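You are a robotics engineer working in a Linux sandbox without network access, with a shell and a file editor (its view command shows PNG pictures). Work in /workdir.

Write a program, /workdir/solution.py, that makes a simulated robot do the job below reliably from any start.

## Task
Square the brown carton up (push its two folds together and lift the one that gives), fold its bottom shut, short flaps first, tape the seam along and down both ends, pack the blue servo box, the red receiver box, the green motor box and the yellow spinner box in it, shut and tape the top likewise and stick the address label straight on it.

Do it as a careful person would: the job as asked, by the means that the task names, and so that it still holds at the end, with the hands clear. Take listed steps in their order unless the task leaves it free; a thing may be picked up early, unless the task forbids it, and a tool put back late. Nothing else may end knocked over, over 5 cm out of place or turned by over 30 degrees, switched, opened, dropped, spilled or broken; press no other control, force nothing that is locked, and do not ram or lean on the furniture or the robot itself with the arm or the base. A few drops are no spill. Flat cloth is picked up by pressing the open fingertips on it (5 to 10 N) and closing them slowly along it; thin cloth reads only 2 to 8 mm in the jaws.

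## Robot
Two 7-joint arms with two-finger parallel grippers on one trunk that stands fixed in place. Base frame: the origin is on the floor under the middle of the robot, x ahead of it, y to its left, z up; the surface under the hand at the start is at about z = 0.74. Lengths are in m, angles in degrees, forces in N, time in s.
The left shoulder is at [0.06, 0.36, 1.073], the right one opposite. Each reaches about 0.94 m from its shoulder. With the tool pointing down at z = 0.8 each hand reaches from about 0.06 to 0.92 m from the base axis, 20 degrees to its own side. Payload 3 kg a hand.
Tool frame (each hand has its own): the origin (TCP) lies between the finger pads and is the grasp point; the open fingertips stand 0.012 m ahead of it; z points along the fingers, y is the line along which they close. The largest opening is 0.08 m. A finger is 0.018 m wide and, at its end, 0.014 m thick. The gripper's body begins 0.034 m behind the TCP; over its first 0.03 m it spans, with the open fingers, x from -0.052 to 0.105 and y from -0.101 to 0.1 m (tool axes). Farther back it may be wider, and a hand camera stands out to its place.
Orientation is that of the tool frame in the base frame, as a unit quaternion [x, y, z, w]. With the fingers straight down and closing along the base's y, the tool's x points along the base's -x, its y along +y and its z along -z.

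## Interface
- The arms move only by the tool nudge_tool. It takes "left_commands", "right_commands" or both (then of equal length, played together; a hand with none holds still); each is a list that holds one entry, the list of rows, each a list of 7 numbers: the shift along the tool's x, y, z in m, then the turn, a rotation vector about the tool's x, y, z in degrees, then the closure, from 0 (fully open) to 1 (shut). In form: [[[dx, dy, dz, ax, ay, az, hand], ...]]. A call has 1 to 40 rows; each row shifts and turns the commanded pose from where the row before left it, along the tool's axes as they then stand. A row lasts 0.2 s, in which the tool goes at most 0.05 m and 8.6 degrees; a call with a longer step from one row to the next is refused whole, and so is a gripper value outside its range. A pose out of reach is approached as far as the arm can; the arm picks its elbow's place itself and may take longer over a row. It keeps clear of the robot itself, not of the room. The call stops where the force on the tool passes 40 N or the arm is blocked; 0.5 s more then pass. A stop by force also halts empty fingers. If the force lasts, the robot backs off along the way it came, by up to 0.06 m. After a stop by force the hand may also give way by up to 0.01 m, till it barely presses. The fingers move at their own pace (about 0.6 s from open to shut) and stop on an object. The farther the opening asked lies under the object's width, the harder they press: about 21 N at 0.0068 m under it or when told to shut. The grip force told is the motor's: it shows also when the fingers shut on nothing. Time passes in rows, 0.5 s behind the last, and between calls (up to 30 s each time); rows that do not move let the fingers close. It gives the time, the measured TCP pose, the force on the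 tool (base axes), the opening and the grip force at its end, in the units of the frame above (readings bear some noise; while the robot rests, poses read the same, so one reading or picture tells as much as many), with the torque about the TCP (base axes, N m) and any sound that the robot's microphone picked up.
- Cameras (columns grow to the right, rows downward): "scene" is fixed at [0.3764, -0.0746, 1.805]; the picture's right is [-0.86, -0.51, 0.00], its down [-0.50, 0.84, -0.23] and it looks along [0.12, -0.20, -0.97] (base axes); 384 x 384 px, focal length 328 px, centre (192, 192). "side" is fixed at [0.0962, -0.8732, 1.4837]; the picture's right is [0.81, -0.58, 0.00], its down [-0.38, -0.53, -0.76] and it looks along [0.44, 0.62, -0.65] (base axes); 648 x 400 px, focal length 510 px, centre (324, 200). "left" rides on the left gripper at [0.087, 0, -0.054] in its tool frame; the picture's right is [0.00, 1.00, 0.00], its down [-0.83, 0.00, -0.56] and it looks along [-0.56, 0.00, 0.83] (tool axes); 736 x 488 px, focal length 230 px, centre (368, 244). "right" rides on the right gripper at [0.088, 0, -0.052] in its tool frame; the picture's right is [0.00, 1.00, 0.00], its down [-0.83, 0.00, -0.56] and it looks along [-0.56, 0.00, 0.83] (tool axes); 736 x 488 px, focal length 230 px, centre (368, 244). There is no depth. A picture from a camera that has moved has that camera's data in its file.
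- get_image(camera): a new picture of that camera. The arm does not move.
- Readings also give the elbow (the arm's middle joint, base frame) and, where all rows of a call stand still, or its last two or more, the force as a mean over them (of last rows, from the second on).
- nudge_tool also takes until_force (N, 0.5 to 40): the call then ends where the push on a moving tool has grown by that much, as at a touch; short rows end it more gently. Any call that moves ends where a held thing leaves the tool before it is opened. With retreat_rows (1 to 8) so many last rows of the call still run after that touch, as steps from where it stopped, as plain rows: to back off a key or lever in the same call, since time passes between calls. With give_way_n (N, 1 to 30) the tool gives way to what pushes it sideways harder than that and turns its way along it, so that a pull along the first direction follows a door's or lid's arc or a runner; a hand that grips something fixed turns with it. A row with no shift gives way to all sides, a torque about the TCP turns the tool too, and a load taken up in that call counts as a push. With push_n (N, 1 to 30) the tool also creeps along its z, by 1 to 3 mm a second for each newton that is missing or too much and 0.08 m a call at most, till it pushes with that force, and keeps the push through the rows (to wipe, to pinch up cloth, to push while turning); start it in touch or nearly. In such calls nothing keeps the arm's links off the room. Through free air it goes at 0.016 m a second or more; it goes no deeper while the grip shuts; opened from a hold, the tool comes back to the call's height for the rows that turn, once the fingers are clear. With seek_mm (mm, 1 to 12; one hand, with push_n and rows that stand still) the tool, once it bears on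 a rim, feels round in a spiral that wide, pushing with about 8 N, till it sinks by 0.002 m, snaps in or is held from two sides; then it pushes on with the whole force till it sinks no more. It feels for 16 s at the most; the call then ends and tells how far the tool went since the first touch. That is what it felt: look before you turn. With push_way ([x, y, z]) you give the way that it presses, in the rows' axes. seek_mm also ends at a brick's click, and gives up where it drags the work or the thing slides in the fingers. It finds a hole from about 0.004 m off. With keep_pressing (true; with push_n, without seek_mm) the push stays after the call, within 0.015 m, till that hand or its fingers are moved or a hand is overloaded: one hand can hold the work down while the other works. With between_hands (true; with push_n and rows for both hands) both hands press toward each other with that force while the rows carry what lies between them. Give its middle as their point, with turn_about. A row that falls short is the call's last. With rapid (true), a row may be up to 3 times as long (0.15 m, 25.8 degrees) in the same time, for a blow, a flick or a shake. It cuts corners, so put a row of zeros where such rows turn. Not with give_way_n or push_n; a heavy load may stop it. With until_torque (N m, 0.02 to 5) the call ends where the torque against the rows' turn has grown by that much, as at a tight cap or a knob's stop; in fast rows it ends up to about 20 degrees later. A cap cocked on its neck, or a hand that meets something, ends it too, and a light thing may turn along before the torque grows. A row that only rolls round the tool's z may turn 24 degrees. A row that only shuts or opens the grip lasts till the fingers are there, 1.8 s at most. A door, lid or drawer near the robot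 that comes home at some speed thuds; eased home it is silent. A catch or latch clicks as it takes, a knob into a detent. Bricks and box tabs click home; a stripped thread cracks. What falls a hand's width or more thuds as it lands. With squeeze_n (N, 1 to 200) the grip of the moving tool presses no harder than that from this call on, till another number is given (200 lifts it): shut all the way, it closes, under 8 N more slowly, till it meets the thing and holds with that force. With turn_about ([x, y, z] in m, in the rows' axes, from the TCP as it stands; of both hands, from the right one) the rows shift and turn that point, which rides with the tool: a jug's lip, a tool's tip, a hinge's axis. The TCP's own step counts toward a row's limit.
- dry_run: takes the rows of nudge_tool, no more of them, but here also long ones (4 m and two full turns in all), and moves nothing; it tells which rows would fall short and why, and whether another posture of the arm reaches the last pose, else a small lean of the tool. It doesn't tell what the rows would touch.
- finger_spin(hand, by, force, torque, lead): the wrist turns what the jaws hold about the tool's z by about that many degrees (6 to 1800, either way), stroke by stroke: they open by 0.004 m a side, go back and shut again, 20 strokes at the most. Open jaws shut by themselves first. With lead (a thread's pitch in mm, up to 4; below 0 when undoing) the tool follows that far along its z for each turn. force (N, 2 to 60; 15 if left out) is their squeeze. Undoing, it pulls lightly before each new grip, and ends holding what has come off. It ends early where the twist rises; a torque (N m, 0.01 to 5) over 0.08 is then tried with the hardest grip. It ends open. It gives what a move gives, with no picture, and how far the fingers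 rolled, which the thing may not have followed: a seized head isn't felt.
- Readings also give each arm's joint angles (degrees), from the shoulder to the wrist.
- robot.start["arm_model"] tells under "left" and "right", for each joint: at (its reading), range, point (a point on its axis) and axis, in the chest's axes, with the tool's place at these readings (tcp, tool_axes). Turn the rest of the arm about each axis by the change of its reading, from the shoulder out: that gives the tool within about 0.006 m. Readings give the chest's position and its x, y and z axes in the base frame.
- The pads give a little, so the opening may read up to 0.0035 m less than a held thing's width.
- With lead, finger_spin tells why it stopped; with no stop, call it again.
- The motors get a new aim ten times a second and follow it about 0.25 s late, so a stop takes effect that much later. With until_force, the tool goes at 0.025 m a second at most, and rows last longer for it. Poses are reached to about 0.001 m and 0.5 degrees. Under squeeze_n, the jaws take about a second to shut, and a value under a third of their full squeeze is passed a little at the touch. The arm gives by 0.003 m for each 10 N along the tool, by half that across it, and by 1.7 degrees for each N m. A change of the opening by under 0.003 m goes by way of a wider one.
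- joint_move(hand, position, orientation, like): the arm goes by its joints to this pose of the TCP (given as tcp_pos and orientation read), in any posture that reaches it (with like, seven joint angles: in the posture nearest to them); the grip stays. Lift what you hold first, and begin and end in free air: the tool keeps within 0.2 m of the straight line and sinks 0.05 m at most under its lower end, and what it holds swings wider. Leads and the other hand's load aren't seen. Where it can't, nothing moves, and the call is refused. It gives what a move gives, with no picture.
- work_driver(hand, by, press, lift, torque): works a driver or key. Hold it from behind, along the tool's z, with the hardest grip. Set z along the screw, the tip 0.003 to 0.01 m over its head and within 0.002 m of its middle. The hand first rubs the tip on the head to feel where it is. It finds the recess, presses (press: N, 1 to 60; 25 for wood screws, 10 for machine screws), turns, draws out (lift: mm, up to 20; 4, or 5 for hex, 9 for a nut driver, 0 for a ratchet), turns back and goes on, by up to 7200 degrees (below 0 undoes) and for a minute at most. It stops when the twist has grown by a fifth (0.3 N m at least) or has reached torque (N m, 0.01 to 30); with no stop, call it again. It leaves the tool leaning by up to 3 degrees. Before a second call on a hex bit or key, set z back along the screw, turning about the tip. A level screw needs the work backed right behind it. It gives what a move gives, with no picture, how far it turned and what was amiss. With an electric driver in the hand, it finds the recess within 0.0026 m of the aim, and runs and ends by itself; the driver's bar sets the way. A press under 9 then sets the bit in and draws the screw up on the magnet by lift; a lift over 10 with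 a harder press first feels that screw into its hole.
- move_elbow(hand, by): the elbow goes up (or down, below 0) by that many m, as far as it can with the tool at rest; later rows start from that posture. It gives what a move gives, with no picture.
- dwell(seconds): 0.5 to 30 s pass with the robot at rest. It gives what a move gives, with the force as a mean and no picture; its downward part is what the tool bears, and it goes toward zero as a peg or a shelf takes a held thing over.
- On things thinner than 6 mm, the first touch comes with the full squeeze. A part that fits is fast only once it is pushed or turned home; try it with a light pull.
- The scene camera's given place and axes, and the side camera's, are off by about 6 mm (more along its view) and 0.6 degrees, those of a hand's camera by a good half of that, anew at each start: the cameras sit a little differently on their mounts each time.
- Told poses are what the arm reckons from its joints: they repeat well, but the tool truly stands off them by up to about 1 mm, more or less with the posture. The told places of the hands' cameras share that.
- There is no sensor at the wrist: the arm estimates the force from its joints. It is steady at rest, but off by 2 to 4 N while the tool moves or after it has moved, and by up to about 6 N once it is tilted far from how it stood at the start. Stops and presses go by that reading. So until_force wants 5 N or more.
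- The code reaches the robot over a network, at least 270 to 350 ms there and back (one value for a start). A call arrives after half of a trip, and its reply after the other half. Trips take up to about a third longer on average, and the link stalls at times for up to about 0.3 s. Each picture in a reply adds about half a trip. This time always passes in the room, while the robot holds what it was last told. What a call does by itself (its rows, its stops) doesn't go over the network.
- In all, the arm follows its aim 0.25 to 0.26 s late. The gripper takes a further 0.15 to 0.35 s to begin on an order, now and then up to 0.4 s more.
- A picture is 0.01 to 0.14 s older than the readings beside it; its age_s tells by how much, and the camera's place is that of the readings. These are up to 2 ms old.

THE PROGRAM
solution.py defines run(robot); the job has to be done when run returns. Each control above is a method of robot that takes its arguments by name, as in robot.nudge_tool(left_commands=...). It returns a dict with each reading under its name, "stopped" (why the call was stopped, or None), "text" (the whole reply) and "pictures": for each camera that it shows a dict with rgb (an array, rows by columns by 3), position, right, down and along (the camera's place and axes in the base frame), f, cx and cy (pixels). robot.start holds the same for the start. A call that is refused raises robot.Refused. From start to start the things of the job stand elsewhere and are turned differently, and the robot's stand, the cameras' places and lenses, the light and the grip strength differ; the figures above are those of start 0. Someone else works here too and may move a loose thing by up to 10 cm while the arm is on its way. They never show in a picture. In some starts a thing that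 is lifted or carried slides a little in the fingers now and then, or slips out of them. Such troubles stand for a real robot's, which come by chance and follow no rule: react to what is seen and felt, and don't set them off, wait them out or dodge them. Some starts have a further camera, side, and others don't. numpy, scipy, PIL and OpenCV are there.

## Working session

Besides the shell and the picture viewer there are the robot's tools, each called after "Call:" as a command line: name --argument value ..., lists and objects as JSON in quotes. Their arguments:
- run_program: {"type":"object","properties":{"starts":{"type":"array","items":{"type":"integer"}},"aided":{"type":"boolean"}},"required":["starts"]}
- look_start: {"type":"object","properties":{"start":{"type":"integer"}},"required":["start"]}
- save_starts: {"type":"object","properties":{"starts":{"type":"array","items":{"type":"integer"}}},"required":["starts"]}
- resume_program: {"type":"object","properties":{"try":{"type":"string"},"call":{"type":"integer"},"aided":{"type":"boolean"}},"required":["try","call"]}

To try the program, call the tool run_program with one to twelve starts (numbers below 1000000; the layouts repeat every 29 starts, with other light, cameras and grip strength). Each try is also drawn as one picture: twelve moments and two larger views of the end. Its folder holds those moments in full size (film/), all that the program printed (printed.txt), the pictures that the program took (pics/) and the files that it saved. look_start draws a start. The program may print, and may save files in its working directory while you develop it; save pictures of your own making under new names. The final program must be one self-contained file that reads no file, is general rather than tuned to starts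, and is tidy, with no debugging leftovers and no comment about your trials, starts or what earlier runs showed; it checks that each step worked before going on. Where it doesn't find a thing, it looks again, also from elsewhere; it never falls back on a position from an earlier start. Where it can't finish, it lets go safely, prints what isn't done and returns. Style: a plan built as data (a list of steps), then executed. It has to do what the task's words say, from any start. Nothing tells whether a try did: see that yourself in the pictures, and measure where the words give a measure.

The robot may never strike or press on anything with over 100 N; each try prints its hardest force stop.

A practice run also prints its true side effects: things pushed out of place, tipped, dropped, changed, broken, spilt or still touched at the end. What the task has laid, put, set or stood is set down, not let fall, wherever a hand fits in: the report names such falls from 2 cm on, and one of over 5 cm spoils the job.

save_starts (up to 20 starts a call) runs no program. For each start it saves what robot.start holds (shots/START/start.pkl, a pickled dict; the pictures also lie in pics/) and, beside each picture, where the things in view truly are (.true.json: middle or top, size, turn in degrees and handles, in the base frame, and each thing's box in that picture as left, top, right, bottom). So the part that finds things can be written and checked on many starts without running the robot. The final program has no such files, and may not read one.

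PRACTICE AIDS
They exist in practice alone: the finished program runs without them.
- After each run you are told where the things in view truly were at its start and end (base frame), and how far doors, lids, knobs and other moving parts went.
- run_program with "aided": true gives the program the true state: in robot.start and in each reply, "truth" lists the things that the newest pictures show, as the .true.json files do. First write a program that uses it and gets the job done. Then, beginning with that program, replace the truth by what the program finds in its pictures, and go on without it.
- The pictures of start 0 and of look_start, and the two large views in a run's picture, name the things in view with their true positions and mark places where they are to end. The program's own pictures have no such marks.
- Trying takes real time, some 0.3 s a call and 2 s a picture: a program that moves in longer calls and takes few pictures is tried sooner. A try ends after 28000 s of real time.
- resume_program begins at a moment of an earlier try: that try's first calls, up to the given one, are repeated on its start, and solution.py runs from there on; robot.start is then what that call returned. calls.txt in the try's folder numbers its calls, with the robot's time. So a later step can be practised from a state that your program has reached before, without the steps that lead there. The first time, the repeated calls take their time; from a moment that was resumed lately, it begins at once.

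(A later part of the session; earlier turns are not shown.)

```bash
cd /workdir; cat src/p4_bench.py src/p5_eyes.py
```

```text
# ---------------------------------------------------------------- the things

class Carton:
    """Where the carton is and how it stands: lying (middle None) with its wall's angle, or upright with its flaps'."""

    def __init__(self, site, middle, angles, skew=0.0):
        self.site, self.middle, self.angles, self.skew = vec(*site), middle, vec(*angles), skew

    def top(self):
        """The height of the shut flaps."""
        return self.middle + HEIGHT + CARD

    def shape(self, *angles):
        return tube_shape(angles[0]) if self.middle is None else upright_shape(self.middle, *angles)

    def pieces(self):
        return [at(self.site, piece) for piece in self.shape(*self.angles, self.skew)]

    def solids(self):
        """Blocks round the body and round each flap with the room under it, since a hand's points could straddle thin card."""
        pieces = self.shape(*self.angles, self.skew)
        clouds = [np.vstack(pieces)] if self.middle is None else [np.vstack([piece, piece * (0.6, 0.5, 0) + Z * TABLE]) for piece in pieces]
        return [Solid(at(self.site, block(cloud.min(axis=0), cloud.max(axis=0)))) for cloud in clouds]

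    def fitted(self, pictures, values, leeway, **options):
        """The carton fitted to the pictures from these values on, and the share of its outline that agrees."""
        spread = SITE_SPREAD + (leeway,) * len(self.angles) + (2,)
        values, support = fit(pictures, "card", standing(self.shape), values, spread, **options)
        return Carton(values[:3], self.middle, values[3:-1], values[-1]), support

    def values(self):
        return vec(*self.site, *self.angles, self.skew)

    def refit(self, pictures):
        """The carton as the pictures show it near its site, with any angles."""
        choices = np.arange(2, 120, 8) if self.middle is None else np.arange(-110, 91, 10)
        model, values = standing(self.shape), self.fitted(pictures, self.values(), 5)[0].values()
        for index in range(3, len(values) - 1):
            trials = [np.where(np.arange(len(values)) == index, angle, values) for angle in (values[index], *choices)]
            values = max(trials, key=lambda trial: overlap(pictures, "card", model(trial)) - 2 * abs(trial - values).sum())
        return self.fitted(pictures, values, 10)

    def seek(self, pictures, reach=0.14):
        """The same, if it may have been moved."""
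        found, (x, y, yaw) = self.refit(pictures), self.site
        others = [(2,), (30,), (60,), (88,)] if self.middle is None else [found[0].angles]
        for turned, angles in itertools.product((0, -60, 60), [self.angles] + others):
            if found[1] < 0.55:
                region = x - reach, x + reach, y - reach, y + reach
                site = search(pictures, "card", self.shape(*angles), yaw + turned + np.arange(-30, 31, 6), region)[0]
                found = max(found, Carton(site, self.middle, angles).refit(pictures), key=lambda entry: entry[1])
        return found


Grasp = namedtuple("Grasp", "shortfall hand quarter tilt askew")


class Box:
    """A box, with its size as it stands and the height that it stands on."""

    def __init__(self, site, size, base=TABLE):
        self.site, self.size, self.base = vec(*site), size, base

    def corners(self):
        return at(self.site, box_shape(self.size, self.base)[0])

    def solids(self):
        return [Solid(self.corners())]

    def pose(self, grasp, askew=0):
        R = turn(Z, self.site[2] + 90 * grasp.quarter + askew) @ DOWN @ turn(Y, grasp.tilt)
        return vec(*self.site[:2], self.base + self.size[2] - 0.001), R

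    def width(self, grasp):
        return self.size[1 - grasp.quarter % 2]

    def opening(self, grasp):
        return min(self.width(grasp) + 0.022, 0.08)


class Gun:
    """The tape gun. Unless it lies on its proper side, its side plate makes the fingers take it farther out."""

    def __init__(self, site, lie=GUN_LIES[0]):
        self.site, self.lie = vec(*site), lie
        self.quarter = round(lie[0] / 90)
        self.out = 0.025 if self.quarter else 0.0

    def middle(self):
        return beside(self.site, -0.14, 0.05)

    def pieces(self):
        return [at(self.site, piece) for piece in gun_shape(*self.lie)]

    def blocks(self):
        parts = [block((-x, -y, -0.029), (x, y, 0.029)) + GUN_ROLL for x, y in ((0.055, 0.03), (0.03, 0.055))]
        parts += [block((-0.07, -0.013, -0.029), (0.013, 0.03, 0.029)), block(*GUN_HANDLE)]
        return [at(self.site, lying(part, *self.lie)) for part in parts]

    def solids(self):
        return [Solid(corners) for corners in self.blocks()]

    def grasp(self, backward=0, out=0.0, tilt=0):
        """The hand's pose on the handle, so far out toward its end. Its camera is over that end at 0 and over the roll at 180."""
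        axes = turn(Y, self.lie[1]) @ turn(X, wrap(self.lie[0], 90))
        point = lying(GUN_GRASP - X * (self.out + out), *self.lie) + axes[:, 2] * GRASP_OFFSET
        return placed(self.site, [(point, axes @ turn(Z, backward) @ DOWN @ turn(Y, tilt))])[0]

    def drawn(self, pivot, x, y, yaw):
        """The gun, turned about a point and shifted."""
        return Gun(beside((pivot[0] + x, pivot[1] + y, yaw), *self.site[:2] - pivot[:2], self.site[2]), self.lie)

    def load(self, *hold):
        """Points all over the gun, in the frame of the tool that grasps it."""
        p, R = self.grasp(*hold)
        return (thinned(filled(self.blocks()), 0.02) - p) @ R


class Feeder:
    def __init__(self, site):
        self.site = vec(*site)

    def solids(self):
        label = block((-LABEL[0] / 2, -0.046, TABLE), (LABEL[0] / 2, 0.046, LABEL_Z + 0.002))
        return [Solid(at(self.site, corners)) for corners in (block(*FEEDER), label)]


# ---------------------------------------------------------------- where to work

ELBOW_ROOM = 0.012
PACKING_TILTS, ANY_TILTS = (22, 12, 30), (10, 0, 22, -12, 34, 46)


def filled(pieces):
    """Points all over the pieces."""
    return np.vstack([a + (b - a) * np.linspace(0, 1, 2 + int(np.linalg.norm(b - a) / 0.025))[:, None]
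                      for piece in pieces for a, b in itertools.combinations(piece, 2)])


def thinned(points, pitch=0.012):
    return points[np.unique(np.round(points / pitch), axis=0, return_index=True)[1]]


def lack(needed, had):
    return np.maximum(needed - had, 0)


class Stage:
    """The room that the hands and the carton need at one place of work, in the carton's frame."""

    def __init__(self, wish, footing, pieces, pairs=(), left=(), right=(), nearest=0.0):
        self.wish, self.footing, self.nearest = vec(*wish), footing, nearest
        self.poses = {"left": [*left, *(pair[0] for pair in pairs)], "right": [*right, *(pair[1] for pair in pairs)]}
        points = np.vstack([filled(pieces)] + [hand_points(pose) for hand in HANDS for pose in self.poses[hand]])
        self.points = thinned(points[(points[:, 2] < TABLE + 0.11) | (points[:, 0] > 0.16)])

    def costs(self, bench, sites):
        """How unfit each of these sites, all of one yaw, is for the work."""
        shifts, yaw = (sites * (1, 1, 0))[:, None], (0, 0, sites[0, 2])
        points = at(yaw, self.points) + shifts
        room = clearance(points, bench.fixtures())
        cost = 3 * lack(0.02, room) + 12 * lack(0.006, room) + 4 * lack(max(bench.front + self.footing, self.nearest), sites[:, 0])
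        for hand in HANDS:
            p, R = map(np.array, zip(*placed(yaw, self.poses[hand])))
            cost += 8 * lack(strain(hand, p + shifts, R).max(axis=1), 0)
        for box in bench.boxes.values():
            cost += 0.012 * (clearance(points, box.solids()) < ELBOW_ROOM)
        return cost + np.linalg.norm((sites - self.wish) * (0.5, 1, 0.002), axis=1)

    def cost(self, bench, site):
        return self.costs(bench, vec(*site)[None])[0]

    def best_site(self, bench, extra=lambda sites: 0):
        xs, ys = self.wish[0] + ramp(-0.09, 0.09, 0.01), self.wish[1] + ramp(-0.09, 0.06, 0.01)
        grids = [plane(xs, ys, yaw).reshape(-1, 3) for yaw in (-10, -5, 0, 5, 10)]
        return np.vstack(grids)[np.argmin(np.concatenate([self.costs(bench, sites) + extra(sites) for sites in grids]))]


def tape_poses(top):
    """The gun's extremes, with some to spare at the near end, where the elbow is bent most."""
    return [taping(LENGTH + 0.022, top - 0.055, 112), taping(LENGTH, top, 110), taping(-LENGTH - 0.01, top, 20),
            taping(-LENGTH - 0.01, top - 0.055, 20), taping(-LENGTH - 0.05, top - 0.055, 55), taping(-LENGTH - 0.055, top, 45)]


def stages():
    """The places where the carton is opened, where its bottom is shut, where it is packed, and labelled."""
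    high, low = ON_FLAPS + HEIGHT + CARD, ON_BOTTOM + HEIGHT + CARD
    return {
        "lying": Stage((0.53, -0.3, 0), 0.09, tube_shape(2) + tube_shape(90) + tube_shape(135),
                       [(backstop(angle, -0.012), in_fold(angle, -0.012)) for angle in (2, 24, 60, 90)]
                       + [clamp(TABLE + 0.108, LENGTH + out, 35, 0) for out in (0, 0.03)]),
        "bottom up": Stage((0.565, -0.31, 5), 0.115, [np.vstack([ring(0.135, z) for z in (TABLE, high)])],
                           [clamp(ON_FLAPS, LENGTH + 0.03, 15, 90), placed((0, 0, 90), on_short_flaps(-25)),
                            on_long_flaps(ON_FLAPS, -25), clamp(ON_FLAPS - 0.015, WIDTH + 0.02, 35, -90),
                            clamp(ON_FLAPS - 0.015, WIDTH, 35, -90)],
                           [over_seam(high, 0), beside_seam(high, 0)], tape_poses(high), 0.53),
        "top up": Stage((0.545, -0.315, 5), 0.105, upright_shape(ON_BOTTOM, -60, -25, -125, -125),
                        [clamp(ON_BOTTOM + 0.015, WIDTH + out, 28, 90) for out in (0, 0.03)]
                        + [in_long_flaps(-125), on_long_flaps(ON_BOTTOM, -78)],
                        [on_rim(0), over_seam(low, 0), beside_seam(low, 0)], tape_poses(low) + [on_short_flap(X, -48)], 0.515),
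        "label": Stage((0.56, -0.31, 3), 0.08, upright_shape(ON_BOTTOM, 90, 90, 90, 90), [],
                       [on_label(0.015, 0), on_label(0.1, 0)], [laying(angle) for angle in (51, 13)]),
    }


class Bench:
    """What is known of the table and the things on it."""

    def __init__(self, front, mat, leaflet):
        self.front, self.mat, self.leaflet = front, mat, leaflet
        self.feeder = self.gun = None
        self.boxes, self.misses = {}, []

    def area(self):
        return self.front, self.front + 0.52, self.mat - 0.85, self.mat - 0.015

    def fixtures(self, gun=True):
        leaflet = Solid(block((0, -0.8, 0), (0.1, -0.2, 0.3)) @ turn(Y, 30).T + vec(self.leaflet, 0, TABLE))
        kit = Solid(block((0, self.mat - 1.2, TABLE), (1.2, self.mat - 0.88, TABLE + 0.075)))
        return [leaflet, kit] + self.feeder.solids() + (self.gun.solids() if gun else [])

    def solids(self, but=None):
        """Everything on the table except the carton and the named thing."""
        return self.fixtures(but != "gun") + [box.solids()[0] for name, box in self.boxes.items() if name != but]

    def shortfall(self, hand, pose, opening, solids):
        """What a hand lacks in room and reach to come to a pose on a box, and a lesser cost for comfort."""
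        cloths = Solid(block((0, self.mat + 0.015, TABLE), (1.2, 0.6, TABLE + 0.095)))
        way = pose, backed(pose, 0.03), backed(pose, 0.075), moved(backed(pose, 0.075), Z * 0.05)
        points = np.vstack([hand_points(station, opening) for station in way] + [under_wrist(hand, pose)])
        twist = wrist_turn(hand, pose)
        room, from_cloths = min(clearance(points, solids), points[:, 2].min() - TABLE), clearance(points, [cloths])
        missed = sum(other == hand and agree(tried, pose, 0.012, 23) for other, tried in self.misses)
        return (lack(0.005, room) + lack(strain(hand, *pose), 0.012) + 0.001 * lack(twist, 138) + 0.35 * lack(0, from_cloths)
                + 0.02 * missed,
                0.1 * lack(0.015, min(room, from_cloths)) + 3e-6 * twist)

    def best_grasp(self, box, solids, tilts=ANY_TILTS, hands=HANDS):
        """The grasp with most room and easiest reach."""
        ranked = []
        for choice in itertools.product(hands, range(4), tilts, (0, -12, 12)):
            grasp = Grasp(0, *choice)
            shortfall, cost = self.shortfall(grasp.hand, box.pose(grasp, grasp.askew), box.opening(grasp), solids)
            cost += 2e-5 * (abs(grasp.tilt - tilts[0]) + 4 * abs(grasp.askew)) + 0.02 * box.width(grasp) + 5e-4 * (grasp.hand == "left")
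            ranked.append((shortfall + cost, grasp._replace(shortfall=shortfall)))
        return min(ranked)[1]

    def packing_grasp(self, box, solids):
        return self.best_grasp(box, solids, PACKING_TILTS, ["right"])

    def slide(self, start, goal):
        """The sites through which the flat carton is best drawn from one site to another. It turns only while it slides."""
        points, fixtures = thinned(filled(tube_shape(2))), self.fixtures()
        first, last = beside(start, 0, -0.075), beside(goal, 0, -0.075)
        ways = [np.vstack([np.linspace(first, first + (last - first) * shares + vec(*detour, 0), 7),
                           np.linspace(first + (last - first) * shares + vec(*detour, 0), last, 7)[1:]])
                for shares in ((0.5, 0.5, 0.5), (0.7, 0.7, 0.1), (0.1, 0.1, 0.9), (1, 0, 0.5), (0, 1, 0.5))
                for detour in ((0, 0), (-0.025, 0), (0, 0.02), (0, -0.02))]

        def cost(way):
            room = clearance(np.array([at(beside(site, 0, 0.075), points) for site in way]), fixtures)
            length = np.linalg.norm(np.diff(way[:, :2], axis=0), axis=1).sum()
            return np.sum(lack(0.015, room)) + 0.05 * length + 0.2 * lack(0.003 * abs(goal[2] - start[2]), length)

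        return [beside(site, 0, 0.075) for site in min(ways, key=cost)]

    def spot_for(self, name, grasp, busy, carton):
        """The box put down anew, out of the busy points, where it can be taken from beside the carton's solids."""
        box, solids = self.boxes[name], self.solids(name)
        on_gun = hand_points(self.gun.grasp(), 0.075)
        busy = np.vstack([busy, on_gun[on_gun[:, 2] < TABLE + 0.075]])
        grid = plane(ramp(self.front + 0.045, 0.84, 0.015), ramp(self.mat - 0.78, self.mat - 0.04, 0.015), TABLE + 0.02).reshape(-1, 3)
        room = np.minimum(clearance(grid[:, None], solids), cKDTree(busy[:, :2]).query(grid[:, :2])[0])
        costs = (6 * lack(0.06, room) + 0.3 * np.linalg.norm(grid[:, :2] - box.site[:2], axis=1)
                 + 6 * lack(strain(grasp.hand, grid, DOWN), 0.03))
        ranked = []
        for index, heading in itertools.product(np.argsort(costs)[:90], (0, 90, 180, -90)):
            there = Box((*grid[index, :2], heading - 90 * grasp.quarter), box.size)
            shortfall = (self.shortfall(grasp.hand, there.pose(grasp), box.opening(grasp), solids)[0]
                         + lack(0.014, clearance(busy, there.solids())) + lack(0.012, clearance(filled([there.corners()]), solids)))
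            ranked.append((costs[index] + 30 * shortfall + 1e-4 * abs(wrap(there.site[2] - box.site[2])), there))
        ranked = sorted(ranked, key=lambda entry: entry[0])[:30]
        return min(ranked, key=lambda entry: entry[0] + 20 * self.packing_grasp(entry[1], solids + carton).shortfall)[1]

    def gun_hold(self, gun, carton, holds=((0,), (180,))):
        """Of these ways to grasp the gun, the one that lacks least, after what it lacks."""
        solids = self.solids("gun") + carton + gun.solids()[:-1]
        ranked = [(round(self.shortfall("right", gun.grasp(*hold), GUN_OPENING, solids)[0], 3), hold) for hold in holds]
        return min(ranked, key=lambda entry: entry[0])

    def gun_drag(self, hold, carton):
        """The gun all along the way on which a hand with this hold draws it into the open."""
        pivot, solids = self.gun.grasp(*hold)[0], self.solids("gun") + carton
        ways = [[self.gun.drawn(pivot, x * k, y * k, yaw * k ** 2) for k in np.arange(1, 7) / 6]
                for x in ramp(-0.1, 0.1, 0.05) for y in ramp(0.12, -0.24, 0.06) for yaw in ramp(-60, 60, 30)]
        load = self.gun.load(*hold)

        def cost(way):
            poses = [gun.grasp(*hold) for gun in way]
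            room = clearance(np.array([np.vstack([load @ R.T + p, hand_points((p, R))]) for p, R in poses]), solids)
            return (lack(0.01, room).sum() + lack(self.front + 0.06, way[-1].middle()[0]) + 0.01 * gap(way[-1].site, self.gun.site)
                    + 3 * self.gun_hold(way[-1], carton)[0] + 3 * self.gun_hold(way[-1], carton, [hold])[0])

        return min(ways, key=cost)

    def gun_way(self, first, last, load, carton):
        """The right hand's way with the gun, no higher than the table and the things on it demand."""
        solids = self.solids("gun") + carton + [Solid(block((0, -2, 0), (2, 2, TABLE)))]
        way, levels = [within_reach("right", pose) for pose in blend("right", first, last, 20)], TABLE + np.arange(0.03, 0.5, 0.01)

        def lowest(p, R):
            points = np.vstack([load @ R.T, hand_points((0, R), 0.02)]) + p * (1, 1, 0)
            return levels[clearance(points + levels[:, None, None] * Z, solids) < 0.03].max(initial=levels[0]) + 0.01

        heights = vec(first[0][2], *(lowest(*pose) for pose in way[1:-1]), last[0][2])
        apart = np.abs(np.subtract.outer(range(len(way)), range(len(way))))
        heights = np.max(heights - 0.03 * lack(apart, 1), axis=1)
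        return [(vec(*p[:2], z), R) for (p, R), z in zip(way, heights)] + [last]


# ---------------------------------------------------------------- finding things

SURVEY = [
    (view((0.45, 0.02, 1.15), (0.72, -0.06, TABLE), 80), view((0.44, -0.5, 1.15), (0.66, -0.5, TABLE), 90)),
    (view((0.42, 0.08, 1.02), (0.78, -0.2, TABLE), 52), view((0.44, -0.62, 1.02), (0.82, -0.42, TABLE), 118)),
    (view((0.58, 0.06, 1.08), (0.64, 0.01, TABLE), 55), view((0.6, -0.6, 1.08), (0.65, -0.57, TABLE), 125)),
    (view((0.66, 0.13, 1.12), (0.66, -0.17, TABLE), 0), view((0.58, -0.66, 1.12), (0.58, -0.38, TABLE), 180)),
]
SITE_SPREAD = (0.02, 0.02, 20)


class Eyes:
    """The cameras on the hands."""

    def __init__(self, robot, arms):
        self.robot, self.arms = robot, arms
        self.mounts, self.casts = {hand: np.zeros(6) for hand in HANDS}, {}

    def look(self, *hands, hiding=True):
        """Pictures by these hands' cameras; what the other hand may cover is left out."""
        pictures = [Picture(hand, self.robot.get_image(camera=hand)["pictures"][hand], self.arms.width(hand), self.mounts[hand])
                    for hand in hands]
        for picture in pictures if self.casts else ():
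            other = HANDS[picture.hand == "left"]
            points = hand_points(self.arms.pose(other), self.arms.width(other))
            ahead = points[(points - picture.eye) @ picture.axes[:, 2] > 0.02]
            picture.hide([ahead] if hiding and len(ahead) else [])
            picture.balance(self.casts[picture.hand])
        return pictures

    def survey(self, ceiling):
        """Pictures of the whole table. The first survey also calibrates the cameras."""
        pictures = []
        self.arms.opening.update(left=0.08, right=0.08)
        for pair in SURVEY:
            self.arms.travel(ceiling, *pair)
            pictures += self.look(*HANDS)
        if not self.casts:
            self.mounts = calibrate(pictures)
            for picture in pictures:
                picture.correct(self.mounts[picture.hand])
            self.casts = {hand: table_cast([p for p in pictures if p.hand == hand]) for hand in HANDS}
            for picture in pictures:
                picture.balance(self.casts[picture.hand])
        return pictures

    def slide_of(self, picture, kind, corners, bend, turns=(0,)):
        """How a thing has slid in the right hand, as (x, z, turn about y), and the support.

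        Its corners are given in the tool's frame. It may also have bent or twisted about the axis bend.
        """
        p, R = self.arms.pose("right")

        def model(values):
            x, z, pitch, y, bent = values
            return [p + (corners @ (turn(Y, pitch) @ turn(bend, bent)).T + vec(x, y, z)) @ R.T]

        values, support = likeliest((fit([picture], kind, model, vec(0, 0, degrees, 0, 0), (0.006, 0.005, 5, 0.001, 2),
                                         (24, 16, 12, 8, 5, 3, 3)) for degrees in turns), 0.85)
        return values[:3], support


def likeliest(candidates, enough=1.0):
    """Of (thing, support) pairs the best supported one, or the first that has enough."""
    best = None, -1.0
    for candidate in candidates:
        best = max(best, candidate, key=lambda entry: entry[1])
        if best[1] >= enough:
            break
    return best


def find(pictures, kind, pieces, yaws, region, turns=(0,), count=1, **options):
    """Fits of a rigid shape, each as (site, support)."""
    return [fit(pictures, kind, standing(lambda: pieces), site + Z * extra, SITE_SPREAD, **options)
            for site in search(pictures, kind, pieces, yaws, region, count) for extra in turns]


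def find_gun(pictures, bench):
    """The gun on its proper side, or else in any way that it may have fallen."""
    def fits(lie, region, seen):
        return [(Gun(site, lie), support) for site, support in find(seen, "gun", gun_shape(*lie), np.arange(-180, 180, 6), region, count=2)]

    def tilted(gun):
        values, support = fit(pictures, "gun", standing(gun_shape), (*gun.site, *gun.lie), SITE_SPREAD + (6, 6, 0.015))
        return Gun(values[:3], values[3:]), support - 0.08

    usual = bench.front + 0.05, bench.front + 0.65, -1.0, -0.35
    best = likeliest(fits(GUN_LIES[0], usual, [picture for picture in pictures if picture.hand == "right"]))
    if best[1] >= 0.6:
        return best
    anywhere = bench.front - 0.1, bench.front + 0.65, -1.0, bench.mat - 0.22
    found = [entry for lie in GUN_LIES for entry in fits(lie, anywhere, pictures)]
    return likeliest([best] + found + [tilted(gun) for gun, _ in found])


def find_feeder(pictures, bench):
    """The feeder, at the site of its label."""
    region, fits = (bench.front + 0.1, bench.front + 0.6, -0.35, bench.mat), []
    for site, support in find(pictures, "dark", feeder_shape(), np.arange(-45, 46, 6), region, (-30, 0, 30), 3):
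        site, more = find_label(pictures, site)
        fits.append((Feeder(site), (support + more) / 2))
    return likeliest(fits)


def find_flat(pictures, bench):
    site, support = find(pictures, "card", tube_shape(2), np.arange(-90, 90, 6), bench.area())[0]
    return Carton(site, None, [2]), support


def find_box(pictures, name, region, bases):
    """A box that stands on any of its faces, at one of these heights."""
    def fits(size, base):
        site, support = likeliest(find(pictures, name, box_shape(size, base), np.arange(0, 180, 15), region,
                                       range(0, 180, 30), 3, reaches=(6, 4, 3, 3)))
        return Box(site, size, base), support - 0.12 * (size != BOXES[name])

    a, b, c = BOXES[name]
    return likeliest((fits(size, base) for base in bases for size in ((a, b, c), (c, b, a), (a, c, b))), 0.65)


def find_label(pictures, site, z=LABEL_Z - 0.001, leeway=1):
    """The label near a site, lying flat at a height."""
    return fit(pictures, "paper", standing(lambda: label_shape(z)), site, leeway * vec(0.004, 0.004, 2), np.repeat((6 * leeway, 4, 3), 2))


def tape_cover(pictures, carton):
    """The taped share of the seam, and of the upper part of the near and the far wall."""
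    end, top = LENGTH + CARD, carton.top()

    def share(views, line):
        points = at(carton.site, line + vec(-0.055, -0.008, 0.008, 0.055)[:, None, None] * Y)
        browns = [sample([picture], "brown", points) for picture in views]
        return np.mean(np.max([np.min(b[1:3], axis=0) - np.mean(b[::3], axis=0) for b in browns], axis=0) > 0.13)

    walls = [share([p for p in pictures if side * (p.eye[0] - carton.site[0]) > end],
                   np.linspace((side * end, 0, top - 0.01), (side * end, 0, top - 0.035), 10)) for side in (-1, 1)]
    return [share(pictures, np.linspace((0.008 - end, 0, top), (end - 0.008, 0, top), 50)), *walls]
```

```bash
cd /tmp/w; cat c; echo; cat m2.py; ./c 095 167 1 25 60 190
```

```text
#!/bin/bash
# c RUN START NTH BEFORE AFTER [width]
f=/workdir/runs/$1_start$2/log.txt; n=$(grep -n "TROUBLE" $f | sed -n "$3p" | cut -d: -f1); sed -n "$((n-$4)),$((n+$5))p" $f | sed -E 's/ \(the readings.*measured one//; s/; the commanded pose.*(one|got)//' | { [ -n "$Q" ] && cat || sed -E 's/ q[-0-9,]{15,}//g'; } | cut -c1-${6:-230}; echo

import sys,pickle,glob,cv2,numpy as np
# m2.py cols scale run:start:n[:x0,y0,x1,y1] ...
cols=int(sys.argv[1]); sc=float(sys.argv[2]); ims=[]; C={}
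for a in sys.argv[3:]:
    r,s,n,*crop=a.split(':'); d=glob.glob(f'/workdir/runs/{r}_start{s}')+glob.glob(f'/workdir/runs/{r}_start{s}_*'); d=d[0]
    if d not in C: C[d]=pickle.load(open(d+'/shots.pkl','rb'))
    x=next(x for x in C[d]['shots'] if x['n']==int(n)); raw=x['shot']['rgb']; raw=np.fromfile(d+'/shots.bin',np.uint8,raw[1],offset=raw[0]) if isinstance(raw,tuple) else raw; im=cv2.imdecode(raw,cv2.IMREAD_COLOR)[...,::-1].copy()
    if crop: x0,y0,x1,y1=map(int,crop[0].split(',')); im=im[y0:y1,x0:x1]
    im=cv2.resize(im,None,fx=sc,fy=sc,interpolation=cv2.INTER_AREA if sc<1 else cv2.INTER_CUBIC)
    cv2.putText(im,f'{s}:{n}',(5,18),0,0.6,(255,0,255),2); ims.append(im)
while len(ims)%cols: ims.append(ims[0]*0)
cv2.imwrite('/tmp/w/o.png',np.vstack([np.hstack(ims[i:i+cols]) for i in range(0,len(ims),cols)]))
   peak 3 
==== 16 pack the green motor box after call 246 cpu 31
[247] nudge pick:1522 t633 |L 349,349,1100 F1,-2,-0 w80.1 |R 682,23,852 F-0,-1,0 w70.3
   FIT green 686,7 191.5 q0.59 d 0,-1 -0.1
[249] nudge home_in:1513 t634 |R 684,14,808 F-1,-1,-0 w70.3
   FIT green 685,9 191.2 q0.46 d -1,2 -0.3
[251] nudge home_in:1513 t637 |R 684,9,778 F0,-1,1 w70.3
[252] nudge pick:1525 t639 |R 684,9,778 F0,-1,-0 w47.6 ## gre[684,8,760 y-169 t0] 
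[253] nudge pick:1529 t640 |R 683,17,822 F0,-2,-2 w47.6 ## gre[683,16,804 y-169 t0] 
[254] nudge bring:1535 t644 |R 508,-348,999 F0,-2,-1 w47.6 ## gre[508,-352,981 y177 t10] 
   FIT card 511,-316 -3.2 q0.74 d 1,0 0.0
[256] nudge pack:1615 t646 |R 510,-345,918 F0,-1,-1 w47.6 ## gre[510,-349,901 y177 t10] 
[257] nudge set_down:1541 t648 |R 510,-345,838 F1,-2,-1 w47.6 ## gre[510,-349,820 y177 t10] 
[258] nudge set_down:1542 t650 |R 510,-344,811 F1,-2,-1 w47.6 ## gre[510,-349,793 y177 t10] 
[259] nudge set_down:1544 t652 |R 510,-344,811 F1,-2,-0 w59.5 ## C[521,-240,793 y-3 t90] Bt=-68 gre[509,-351,787 y177 t0] red[508,-351,755 y177 t0] 
[260] nudge set_down:1546 t653 |R 510,-344,871 F1,-2,-3 w59.5
[261] nudge pack:1617 t655 |R 510,-344,999 F0,-1,-2 w59.5
   FIT green 510,-347 -183.2 q0.49 d 1,0 0.1
   peak 4 
==== 17 pack the yellow spinner box after call 262 cpu 31
[263] nudge pick:1522 t659 |L 350,349,1100 F0,-0,-0 w80.1 |R 751,-23,847 F-0,-2,-1 w76.6
   FIT yellow 753,-39 -89.6 q0.44 d 2,-0 0.6
[265] nudge home_in:1513 t661 |R 753,-33,804 F-0,-1,-1 w76.6 ## yel[804,-26,758 y-90 t0] 
[266] get_i home_in:1510 ## yel[842,-15,758 y-90 t0] 
   FIT yellow 753,-39 -89.6 q0.00 d 0,0 0.0
   TROUBLE Trouble("the yellow box isn't where it was")
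   peak 2 
==== 99 find the things again after call 266 cpu 31
[267] nudge let_go:2061 t664 |L 350,350,1100 F0,-2,-0 w80.1 |R 753,-33,804 F-0,-1,-1 w76.6
[268] nudge draw_off:2054 t665 |L 349,350,1140 F0,-2,-2 w80.1
[269] nudge draw_off:2054 t667 |R 753,-28,843 F1,-1,-2 w76.6
[270] nudge draw_off:2055 t670 |L 349,350,1101 F1,1,0 w80.1
[271] joint draw_off:2055 t671 |L 350,350,1100 F1,-0,-1 w80.1 |R 753,-28,843 F0,-1,-2 w76.6
[272] nudge draw_off:2055 t677 |R 450,-620,1099 F1,0,-1 w76.6
[273] joint draw_off:2055 t680 |L 350,350,1100 F0,-1,-1 w80.1 |R 450,-620,1100 F-0,-1,1 w76.6
[274] nudge see_carton:1487 t685 |L 449,-204,1049 F1,-0,-1 w80.1 |R 538,-426,1049 F1,0,-2 w79.4
   SEE 511,-316 y-3.2 a-39,-9,-68,-69 sk-3 q0.78 err -2.0,0.9 y-0.2 true -40,-8,-68,-69
[277] nudge take_stock:1453 t692 |L 536,-1,1097 F1,-1,-1 w80.1 |R 522,-500,1088 F0,1,-1 w79.4
[280] nudge take_stock:1453 t696 |L 500,18,1007 F2,-1,0 w80.1 |R 530,-573,1005 F1,-1,-1 w79.4
[283] nudge take_stock:1453 t700 |L 630,23,998 F0,-0,0 w80.1 |R 648,-568,996 F0,-0,-1 w79.4
[286] nudge take_stock:1453 t704 |L 660,39,1072 F2,-0,-1 w80.1 |R 581,-571,1071 F1,-0,-1 w79.4
[289] nudge look_over:1435 t719 |L 707,0,976 F2,0,-2 w80.1 |R 451,-621,1100 F2,-0,-1 w79.4
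[291] nudge look_over:1435 t723 |L 716,39,976 F1,-1,-1 w80.1 |R 450,-620,1100 F1,-0,-2 w79.4
   STOCK front 0.344 mat 0.076 leaflet 0.760 carton 511,-316,-3 gun 700,-674,1 [0.    0.    0.769] feeder 737,-142,3 yellow 842,-15,90 h36 z740 blue* 512,-286,-363 h28 z747 red* 508,-351,-18
   peak 3 
==== 17 pack the yellow spinner box after call 292 cpu 48
[293] nudge pick:1522 t741 |L 350,350,1100 F-0,-0,0 w80.1 |R 802,-25,836 F0,-0,-2 w61.6
   FIT yellow 840,-16 90.1 q0.48 d -2,-1 0.4
[295] nudge home_in:1513 t743 |R 822,-21,803 F-3,-1,2 w61.6 STOP stopped in row 2 (right hand): the force on the tool passed its limit at 40 N
   TROUBLE Trouble('stopped in row 2 (right hand): the force on the tool passed its limit at 40 N (the readings are from after the stop); the commanded pose is n
   peak 4 
==== 99 find the things again after call 295 cpu 51
[296] nudge let_go:2061 t745 |L 350,350,1100 F1,-2,-1 w80.1 |R 822,-21,803 F-0,-1,-1 w61.6
[297] nudge draw_off:2054 t746 |L 350,350,1140 F1,-0,-1 w80.1
[298] nudge draw_off:2054 t748 |R 808,-23,839 F1,-1,-3 w61.6
[299] nudge draw_off:2055 t751 |L 350,350,1100 F-0,0,0 w80.1
[300] joint draw_off:2055 t752 |L 350,349,1099 F0,-2,-0 w80.1 |R 809,-24,839 F-0,-2,-2 w61.6
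[301] nudge draw_off:2055 t760 |R 449,-620,1099 F1,0,-1 w61.6
[302] joint draw_off:2055 t761 |L 350,350,1099 F1,0,0 w80.1 |R 450,-620,1100 F0,0,-2 w61.6
[303] nudge see_carton:1487 t767 |L 449,-205,1048 F1,-1,0 w80.1 |R 538,-426,1049 F0,-0,-0 w79.4
   SEE 511,-316 y-3.3 a-40,-9,-68,-69 sk-3 q0.76 err -2.0,0.6 y-0.3 true -40,-8,-68,-69
[306] nudge take_stock:1453 t773 |L 535,-1,1097 F1,-2,0 w80.1 |R 521,-500,1088 F1,0,-1 w79.4
[309] nudge take_stock:1453 t778 |L 500,18,1008 F1,0,-1 w80.1 |R 530,-573,1005 F1,0,-0 w79.4
[312] nudge take_stock:1453 t782 |L 630,23,999 F1,0,-2 w80.1 |R 648,-568,996 F1,-1,-0 w79.4
[315] nudge take_stock:1453 t786 |L 660,39,1074 F-0,1,-1 w80.1 |R 580,-572,1071 F0,0,-2 w79.4
[318] nudge look_over:1435 t798 |L 710,-2,977 F-0,0,0 w80.1 |R 450,-620,1100 F1,0,-1 w79.4
[320] nudge look_over:1435 t802 |L 715,39,976 F1,-2,0 w80.1 |R 450,-620,1100 F1,-0,-0 w79.4
   STOCK front 0.344 mat 0.076 leaflet 0.760 carton 511,-316,-3 gun 700,-674,1 [0.    0.    0.769] feeder 737,-142,3 yellow 842,-15,90 h36 z740 blue* 512,-286,-363 h28 z747 red* 508,-351,-18
   peak 3 
==== 17 pack the yellow spinner box after call 321 cpu 64
[322] nudge pick:1522 t819 |L 351,350,1100 F1,1,-1 w80.1 |R 803,-6,840 F-0,-0,-1 w61.6
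   FIT yellow 841,-16 89.3 q0.56 d -1,-1 -0.3
[324] nudge home_in:1513 t821 |R 825,-13,801 F1,-2,-1 w61.6
   FIT yellow 844,-16 89.4 q0.38 d 3,-0 0.1
[326] nudge home_in:1513 t823 |R 831,-13,794 F1,0,0 w61.6 STOP stopped in row 1 (right hand): the force on the tool passed its limit at 40 N
   TROUBLE Trouble('the hand met something at the yellow box')
   peak 2 
==== 99 find the things again after call 326 cpu 66
[327] nudge let_go:2061 t825 |L 351,350,1100 F0,-1,-1 w80.1 |R 831,-13,795 F0,1,-0 w61.6
[328] nudge draw_off:2054 t826 |L 351,350,1139 F0,-0,-2 w80.1
[329] nudge draw_off:2054 t828 |R 817,-10,830 F1,-1,-2 w61.6
[330] nudge draw_off:2055 t831 |L 350,350,1100 F1,1,1 w80.1
[331] joint draw_off:2055 t832 |L 350,350,1100 F2,1,-1 w80.1 |R 817,-10,830 F1,-1,-1 w61.6
[332] nudge draw_off:2055 t840 |R 451,-621,1099 F1,0,-1 w61.6
[333] joint draw_off:2055 t841 |L 350,350,1100 F0,-0,-1 w80.1 |R 451,-620,1100 F1,-1,-1 w61.6
[334] nudge see_carton:1487 t847 |L 450,-205,1049 F2,0,0 w80.1 |R 539,-427,1049 F0,-1,-0 w79.4
```

```bash
cd /tmp/w; Q=1 ./c 095 167 3 -14 75 260 | grep -v "draw_off\|take_stock\|look_over" | cut -c1-260; python3 m2.py 2 0.8 095:167:294 095:167:325
```

```text
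./c: line 3: n--14: arithmetic syntax error in expression (error token is "14")
```

View /tmp/w/o.png

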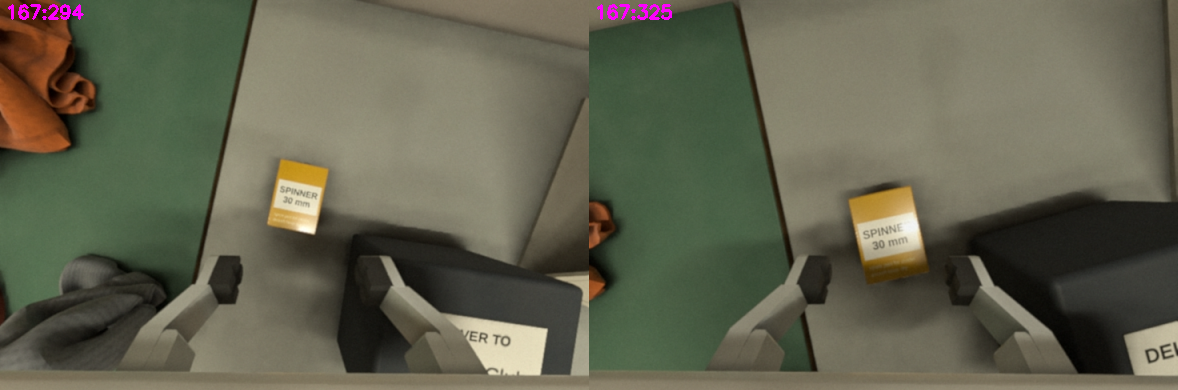

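```bash
cd /tmp/w; Q=1 ./c 095 167 4 12 45 330 | grep -v "take_stock\|look_over" ; cat st.py; ls /workdir/runs/095_start167
```

```text
   STOCK front 0.344 mat 0.076 leaflet 0.760 carton 512,-316,-3 gun 700,-673,1 [0.    0.    0.769] feeder 737,-142,3 yellow 842,-15,90 h36 z740 blue* 512,-286,-363 h28 z747 red* 508,-351,-184 h24 z747 green* 510,-347,-183 h40 z771
   peak 3 
==== 17 pack the yellow spinner box after call 352 cpu 70
[353] nudge pick:1522 t887 |L 831,37,828 F2,-1,3 w77.0 q10,67,12,58,46,43,84 |R 450,-620,1100 F1,-1,-1 w79.4 q-32,-15,-1,130,-0,64,-34
   FIT yellow 841,-15 90.1 q0.53 d -1,-0 0.3
[355] nudge home_in:1513 t889 |L 836,7,796 F2,-2,0 w77.0 q14,76,11,46,44,44,88
   FIT yellow 840,-14 90.8 q0.86 d -0,1 0.7
[357] nudge home_in:1513 t893 |L 838,-13,774 F1,1,2 w77.0 q10,93,39,26,6,46,102
[358] nudge pick:1525 t895 |L 839,-13,774 F0,-0,2 w53.2 q10,92,39,26,6,46,102 ## yel[839,-15,758 y-78 t0] 
[359] nudge pick:1529 t896 |L 837,4,796 F1,1,1 w53.2 q17,99,22,6,24,57,102 <left hand out of reach, approached as far as the arm can: row 3 (row 3: joint 2, 4 at its end (1 is at the shoulder); short by 0.015 m and 0.0 degrees)> ## yel[837,3,779 y-78 t0] 
   TROUBLE OutOfReach('left hand out of reach, approached as far as the arm can: row 3 (row 3: joint 2, 4 at its end (1 is at the shoulder); short by 0.015 m and
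   peak 3 
==== 99 find the things again after call 359 cpu 73
[360] nudge let_go:2061 t898 |L 837,4,796 F1,-0,1 w53.2 q17,99,22,6,24,57,102 |R 450,-620,1100 F0,-0,-1 w79.4 q-32,-15,-1,130,-0,64,-34
[361] nudge draw_off:2054 t900 |R 450,-620,1141 F1,-1,-1 w79.4 q-32,-16,-2,126,-0,70,-34 ## yel[837,3,780 y-78 t0] 
[362] nudge draw_off:2055 t903 |R 450,-620,1100 F2,-1,0 w79.4 q-32,-15,-2,130,-0,64,-33
[363] joint draw_off:2055 t904 |L 837,4,796 F1,0,0 w53.2 q17,99,22,6,24,57,103 |R 450,-620,1100 F1,-1,-0 w79.4 q-32,-15,-2,130,-0,64,-33
[364] nudge put_back:1550 t906 |L 839,4,806 F1,-0,0 w53.2 q16,99,43,6,2,58,104 <left hand out of reach, approached as far as the arm can: row 1 (row 1: joint 2, 4 at its end (1 is at the shoulder); short by 0.032 m and 0.0 degrees)> ## yel[839,2,790 y-78 t0] 
[365] nudge put_back:1550 t907 |L 840,3,816 F2,-1,-1 w53.2 q16,98,43,6,2,59,104 <left hand out of reach, approached as far as the arm can: row 1 (row 1: joint 2, 4 at its end (1 is at the shoulder); short by 0.031 m and 0.0 degrees)> ## yel[839,2,799 y-78 t0] 
[366] nudge put_back:1550 t908 |L 841,3,825 F1,-1,1 w53.2 q16,98,43,6,2,59,105 <left hand out of reach, approached as far as the arm can: row 1 (row 1: joint 2, 4 at its end (1 is at the shoulder); short by 0.029 m and 0.0 degrees)> ## yel[841,1,809 y-78 t0] 
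   TROUBLE OutOfReach('left hand out of reach, approached as far as the arm can: row 1 (row 1: joint 2, 4 at its end (1 is at the shoulder); short by 0.029 m and
   peak 2 
==== 99 find the things again after call 366 cpu 73
[367] nudge let_go:2061 t910 |L 841,3,825 F1,-2,1 w53.2 q16,98,43,6,2,59,105 |R 450,-620,1100 F1,-1,-1 w79.4 q-32,-15,-2,130,-0,64,-33 ## yel[841,2,809 y-78 t0] 
[368] nudge draw_off:2054 t911 |R 450,-620,1140 F0,-0,-2 w79.4 q-32,-16,-2,126,-1,70,-33
[369] nudge draw_off:2055 t914 |R 450,-620,1100 F2,-0,-1 w79.4 q-34,-15,0,130,0,64,-34
[370] joint draw_off:2055 t916 |L 841,3,825 F2,-1,-0 w53.2 q16,98,43,6,2,59,105 |R 450,-620,1100 F2,-0,-0 w79.4 q-34,-15,0,130,0,64,-34
[371] nudge put_back:1550 t917 |L 843,3,836 F2,-0,-0 w53.2 q16,96,42,6,1,60,106 <left hand out of reach, approached as far as the arm can: row 1 (row 1: joint 4 at its end (1 is at the shoulder); short by 0.035 m and 0.0 degrees)> ## yel[843,1,820 y-78 t0] 
[372] nudge put_back:1550 t918 |L 845,2,857 F1,1,-0 w53.2 q15,94,42,6,1,62,107 <left hand out of reach, approached as far as the arm can: row 1 (row 1: joint 4 at its end (1 is at the shoulder); short by 0.022 m and 0.0 degrees)> ## yel[845,1,841 y-79 t0] 
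[373] nudge put_back:1550 t919 |L 846,1,877 F1,-1,1 w53.2 q16,93,42,6,1,63,108 <left hand out of reach, approached as far as the arm can: row 1 (row 1: joint 4 at its end (1 is at the shoulder); short by 0.019 m and 0.0 degrees)> ## yel[846,0,861 y-79 t0] 
   TROUBLE OutOfReach('left hand out of reach, approached as far as the arm can: row 1 (row 1: joint 4 at its end (1 is at the shoulder); short by 0.019 m and 0.
   peak 3 
==== 99 find the things again after call 373 cpu 73
[374] nudge let_go:2061 t920 |L 846,2,876 F0,0,0 w53.2 q16,93,42,6,1,63,108 |R 450,-620,1100 F1,0,-2 w79.4 q-34,-15,0,130,0,64,-34 ## yel[846,0,860 y-79 t0] 
[375] nudge draw_off:2054 t922 |R 450,-620,1140 F2,0,-1 w79.4 q-34,-16,0,126,0,70,-34
[376] nudge draw_off:2055 t925 |R 450,-620,1100 F0,0,-0 w79.4 q-34,-15,-0,130,-0,64,-34
[377] joint draw_off:2055 t926 |L 846,2,876 F2,-1,-1 w53.2 q16,93,42,6,1,63,108 |R 450,-620,1100 F1,0,-0 w79.4 q-34,-15,-0,130,-0,64,-34
[378] nudge put_back:1550 t928 |L 848,1,899 F2,-1,1 w53.2 q15,91,41,6,1,64,110 <left hand out of reach, approached as far as the arm can: row 1 (row 1: joint 4 at its end (1 is at the shoulder); short by 0.022 m and 0.0 degrees)> ## yel[848,0,882 y-79 t1] 
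[379] nudge put_back:1550 t929 |L 848,1,910 F0,0,1 w53.2 q16,90,37,6,6,66,110 <left hand out of reach, approached as far as the arm can: row 1 (row 1: joint 4 at its end (1 is at the shoulder); short by 0.025 m and 0.0 degrees)> ## yel[847,0,894 y-79 t1] 
[380] nudge put_back:1550 t930 |L 848,1,932 F1,0,1 w53.2 q15,89,37,6,6,67,111 <left hand out of reach, approached as far as the arm can: row 1 (row 1: joint 4 at its end (1 is at the shoulder); short by 0.012 m and 0.0 degrees)> ## yel[848,0,916 y-79 t1] 
   TROUBLE OutOfReach('left hand out of reach, approached as far as the arm can: row 1 (row 1: joint 4 at its end (1 is at the shoulder); short by 0.012 m and 0.
   peak 2 
==== 99 let go after call 380 cpu 73
[381] nudge let_go:2061 t932 |L 848,1,932 F1,0,1 w53.2 q15,89,37,6,6,67,111 |R 450,-620,1100 F-0,1,-2 w79.4 q-34,-15,-0,130,-0,64,-34
[382] nudge draw_off:2054 t933 |R 450,-620,1140 F0,-1,-2 w79.4 q-33,-16,-0,126,-0,70,-34
[383] nudge draw_off:2055 t936 |R 450,-620,1100 F-1,0,0 w79.4 q-33,-15,-1,130,-0,64,-34
[384] joint draw_off:2055 t938 |L 848,1,932 F2,-0,1 w53.2 q15,89,37,6,6,67,111 |R 450,-620,1100 F-0,0,0 w79.4 q-33,-15,-1,130,-0,64,-34
[385] nudge put_back:1550 t939 |L 848,1,950 F3,-1,1 w53.2 q16,87,29,6,13,68,111 <left hand out of reach, approached as far as the arm can: row 1 (row 1: joint 4 at its end (1 is at the shoulder); short by 0.02 m and 0.0 degrees)> ## yel[848,-1,934 y-79 t1] 
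[386] nudge put_back:1550 t940 |L 846,1,969 F2,-0,-0 w53.2 q16,86,22,6,20,70,112 <left hand out of reach, approached as far as the arm can: row 1 (row 1: joint 4 at its end (1 is at the shoulder); short by 0.01 m and 0.0 degrees)> ## yel[846,0,953 y-79 t1] 
[387] nudge put_back:1550 t941 |L 846,1,981 F2,-1,1 w53.2 q16,85,17,5,25,71,113 <left hand out of reach, approached as far as the arm can: row 1 (row 1: joint 4 at its end (1 is at the shoulder); short by 0.031 m and 0.0 degrees)> ## yel[846,0,964 y-79 t1] 
   TROUBLE OutOfReach('left hand out of reach, approached as far as the arm can: row 1 (row 1: joint 4 at its end (1 is at the shoulder); short by 0.031 m and 0.
   peak 3 

from ld import *
import v,glob
def unpack_obj(o):
    if isinstance(o, tuple) and len(o)==3 and isinstance(o[0],str) and isinstance(o[2],dict):
        x = object.__new__(getattr(v,o[1])); vars(x).update({k: unpack_obj(w) for k, w in o[2].items()}); return x
    return {k: unpack_obj(w) for k, w in o.items()} if isinstance(o, dict) else o
STAGES=stages()
def job(run,n):
    run=run.replace(':','_start'); S=pickle.load(open(f'/workdir/runs/{run}/state{n}.pkl','rb'))
    j=object.__new__(Job); vars(j).update(unpack_obj(S['job'])); j.stages=STAGES; return j
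ALL=sorted([d.split('/')[-1].replace('_start',':') for d in glob.glob('/workdir/runs/08[689]_*') if not d.endswith('104')],key=lambda r:int(r.split(':')[1])%29)
def lay(r): return int(r.split(':')[1])%29
def f(s): return f"{s[0]*1000:.0f},{s[1]*1000:.0f},{s[2]:.0f}"
calls.txt
film
film.png
log.txt
pics
printed.txt
shots.bin
shots.pkl
solution.py
state0.pkl
state1.pkl
state10.pkl
state11.pkl
state12.pkl
state13.pkl
state14.pkl
state15.pkl
state16.pkl
state17.pkl
state2.pkl
state26.pkl
state3.pkl
state4.pkl
state5.pkl
state6.pkl
state7.pkl
state8.pkl
state9.pkl
```

```bash
cd /tmp/w; grep -E "^\[(293|295|322|324|326)\]" /workdir/runs/095_start167/log.txt | cut -c1-200; grep -n "joint angles\|joint_angles" /workdir/dev/*.py | head -3; ./c 095 168 1 22 50 200 | grep -v "take_stock\|draw_off"
```

```text
[293] nudge pick:1522 t741 |L 350,350,1100 F-0,-0,0 w80.1 q5,-50,-2,157,-2,73,4 |R 802,-25,836 F0,-0,-2 w61.6 q16,56,8,79,-44,16,-132
[295] nudge home_in:1513 t743 |R 822,-21,803 F-3,-1,2 w61.6 q16,64,10,69,-43,18,-137 STOP stopped in row 2 (right hand): the force on the tool passed its limit at 40 N (the readings are from after the
[322] nudge pick:1522 t819 |L 351,350,1100 F1,1,-1 w80.1 q5,-50,-3,157,-2,73,4 |R 803,-6,840 F-0,-0,-1 w61.6 q18,59,15,69,-58,37,-102
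[324] nudge home_in:1513 t821 |R 825,-13,801 F1,-2,-1 w61.6 q18,68,14,59,-57,37,-105
[326] nudge home_in:1513 t823 |R 831,-13,794 F1,0,0 w61.6 q18,70,14,56,-57,38,-106 STOP stopped in row 1 (right hand): the force on the tool passed its limit at 40 N (the readings are from after the s
/workdir/dev/e7.py:6:        print('    qL',b.last['left_joint angles'],'qR',b.last['right_joint angles']); tell(b)
/workdir/dev/lib.py:266:    print("    qL", b.last["left_joint angles"], "qR", b.last["right_joint angles"])
/workdir/dev/wrap.py:50:                        s += f" |{h[0].upper()} {mm(r[h+'_tcp_pos'])} F{mm(r[h+'_contact_force'],1)} w{r[h+'_width']*1000:.1f} q{mm(r[h+'_joint angles'],1)}"
[255] nudge home_in:1513 t668 |R 612,-13,789 F-1,0,1 w64.0
   FIT red 601,-3 50.2 q0.95 d 0,0 0.2
[257] nudge home_in:1513 t671 |R 601,-3,763 F-3,0,1 w64.0
[258] nudge pick:1525 t673 |R 601,-3,762 F-2,1,1 w40.4 ## red[601,-3,752 y-130 t0] 
[259] nudge pick:1529 t675 |R 616,-16,802 F-2,0,-0 w40.4 ## red[617,-16,791 y-130 t0] 
[260] nudge bring:1535 t680 |R 544,-342,1000 F-1,2,-0 w40.4 ## red[544,-340,990 y0 t8] 
[261] get_i confirm_carton:1498 ## red[545,-340,990 y0 t8] 
   FIT card 540,-306 1.3 q0.71 d -3,-1 0.2
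[262] nudge pack:1615 t682 |R 541,-344,922 F-1,1,1 w40.4 ## red[541,-342,911 y1 t8] 
[263] nudge set_down:1541 t684 |R 541,-344,799 F-2,2,2 w40.4 ## red[541,-343,789 y1 t8] 
[264] nudge set_down:1542 t686 |R 542,-345,774 F-3,2,4 w40.4 ## C[545,-229,793 y1 t90] Bt=-72 red[542,-343,763 y1 t8] 
[265] nudge set_down:1544 t688 |R 542,-345,773 F-1,1,3 w52.4 ## Bt=-73 red[542,-342,755 y1 t0] 
[266] nudge set_down:1546 t690 |R 542,-345,832 F-1,1,1 w52.4 ## C[545,-229,792 y1 t90] Bt=-70 red[542,-342,756 y1 t0] 
[267] nudge pack:1617 t691 |R 541,-344,1000 F-2,1,-0 w52.4
   FIT red 543,-342 -178.3 q0.61 d 1,1 0.3
   peak 5 
==== 16 pack the green motor box after call 268 cpu 40
[269] nudge pick:1522 t696 |L 349,350,1100 F1,0,-3 w80.0 |R 436,11,848 F-3,1,2 w70.4
   FIT green 437,-18 -179.9 q1.00 d 0,-1 -0.2
[271] nudge home_in:1513 t698 |R 436,-6,807 F-2,2,2 w70.4 ## gre[428,-68,760 y180 t0] 
[272] get_i home_in:1510 ## gre[424,-85,760 y180 t0] 
   FIT green 437,-18 -179.9 q0.00 d 0,0 0.0
   TROUBLE Trouble("the green box isn't where it was")
   peak 4 
==== 99 find the things again after call 272 cpu 40
[273] nudge let_go:2061 t701 |L 349,349,1100 F1,0,-3 w80.0 |R 436,-7,807 F-1,2,0 w70.4
[280] nudge see_carton:1487 t722 |L 478,-196,1048 F1,1,-5 w80.0 |R 567,-418,1049 F-3,1,3 w80.0
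   SEE 542,-305 y1.1 a-43,-11,-72,-71 sk-2 q0.71 err -2.0,1.3 y0.1 true -42,-10,-70,-70
[295] nudge look_over:1435 t754 |L 711,72,977 F1,0,-3 w80.0 |R 450,-620,1099 F-2,2,2 w80.0
[297] nudge look_over:1435 t758 |L 711,117,976 F1,2,-4 w80.0 |R 450,-619,1099 F-2,0,2 w80.0
   STOCK front 0.346 mat 0.068 leaflet 0.808 carton 542,-305,1 gun 732,-683,10 [0.    0.    0.769] feeder 742,-144,-0 green 432,-79,241 h40 z740 yellow 707,-14,-0 h36 z740 blue* 544,-270,-179 h28 z747
   peak 5 
==== 16 pack the green motor box after call 298 cpu 58
[299] nudge pick:1522 t774 |L 350,350,1100 F2,1,-3 w80.0 |R 407,-66,849 F-1,1,2 w70.0
   FIT green 432,-80 240.3 q0.13 d -0,-1 -0.5
   TROUBLE Trouble("the green box isn't where it was")
   peak 4 
==== 99 find the things again after call 300 cpu 58
[301] nudge let_go:2061 t777 |L 350,350,1100 F2,1,-3 w80.0 |R 407,-66,849 F-0,2,2 w70.0
[308] nudge see_carton:1487 t797 |L 480,-194,1048 F1,2,-4 w80.0 |R 568,-416,1048 F-2,0,1 w80.0
   SEE 542,-305 y1.1 a-43,-11,-72,-71 sk-2 q0.71 err -2.1,1.0 y0.1 true -42,-10,-70,-70
[323] nudge look_over:1435 t829 |L 713,72,977 F-0,-0,-3 w80.0 |R 450,-620,1100 F-2,2,2 w80.0
[325] nudge look_over:1435 t832 |L 713,116,976 F-0,1,-3 w80.0 |R 450,-619,1100 F-3,0,3 w80.0
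   TROUBLE Trouble("the green box isn't found")
   peak 5 
==== 99 find the things again after call 326 cpu 72
[327] nudge let_go:2061 t843 |L 713,116,976 F-1,1,-3 w80.0 |R 450,-619,1100 F-3,1,1 w80.0
```

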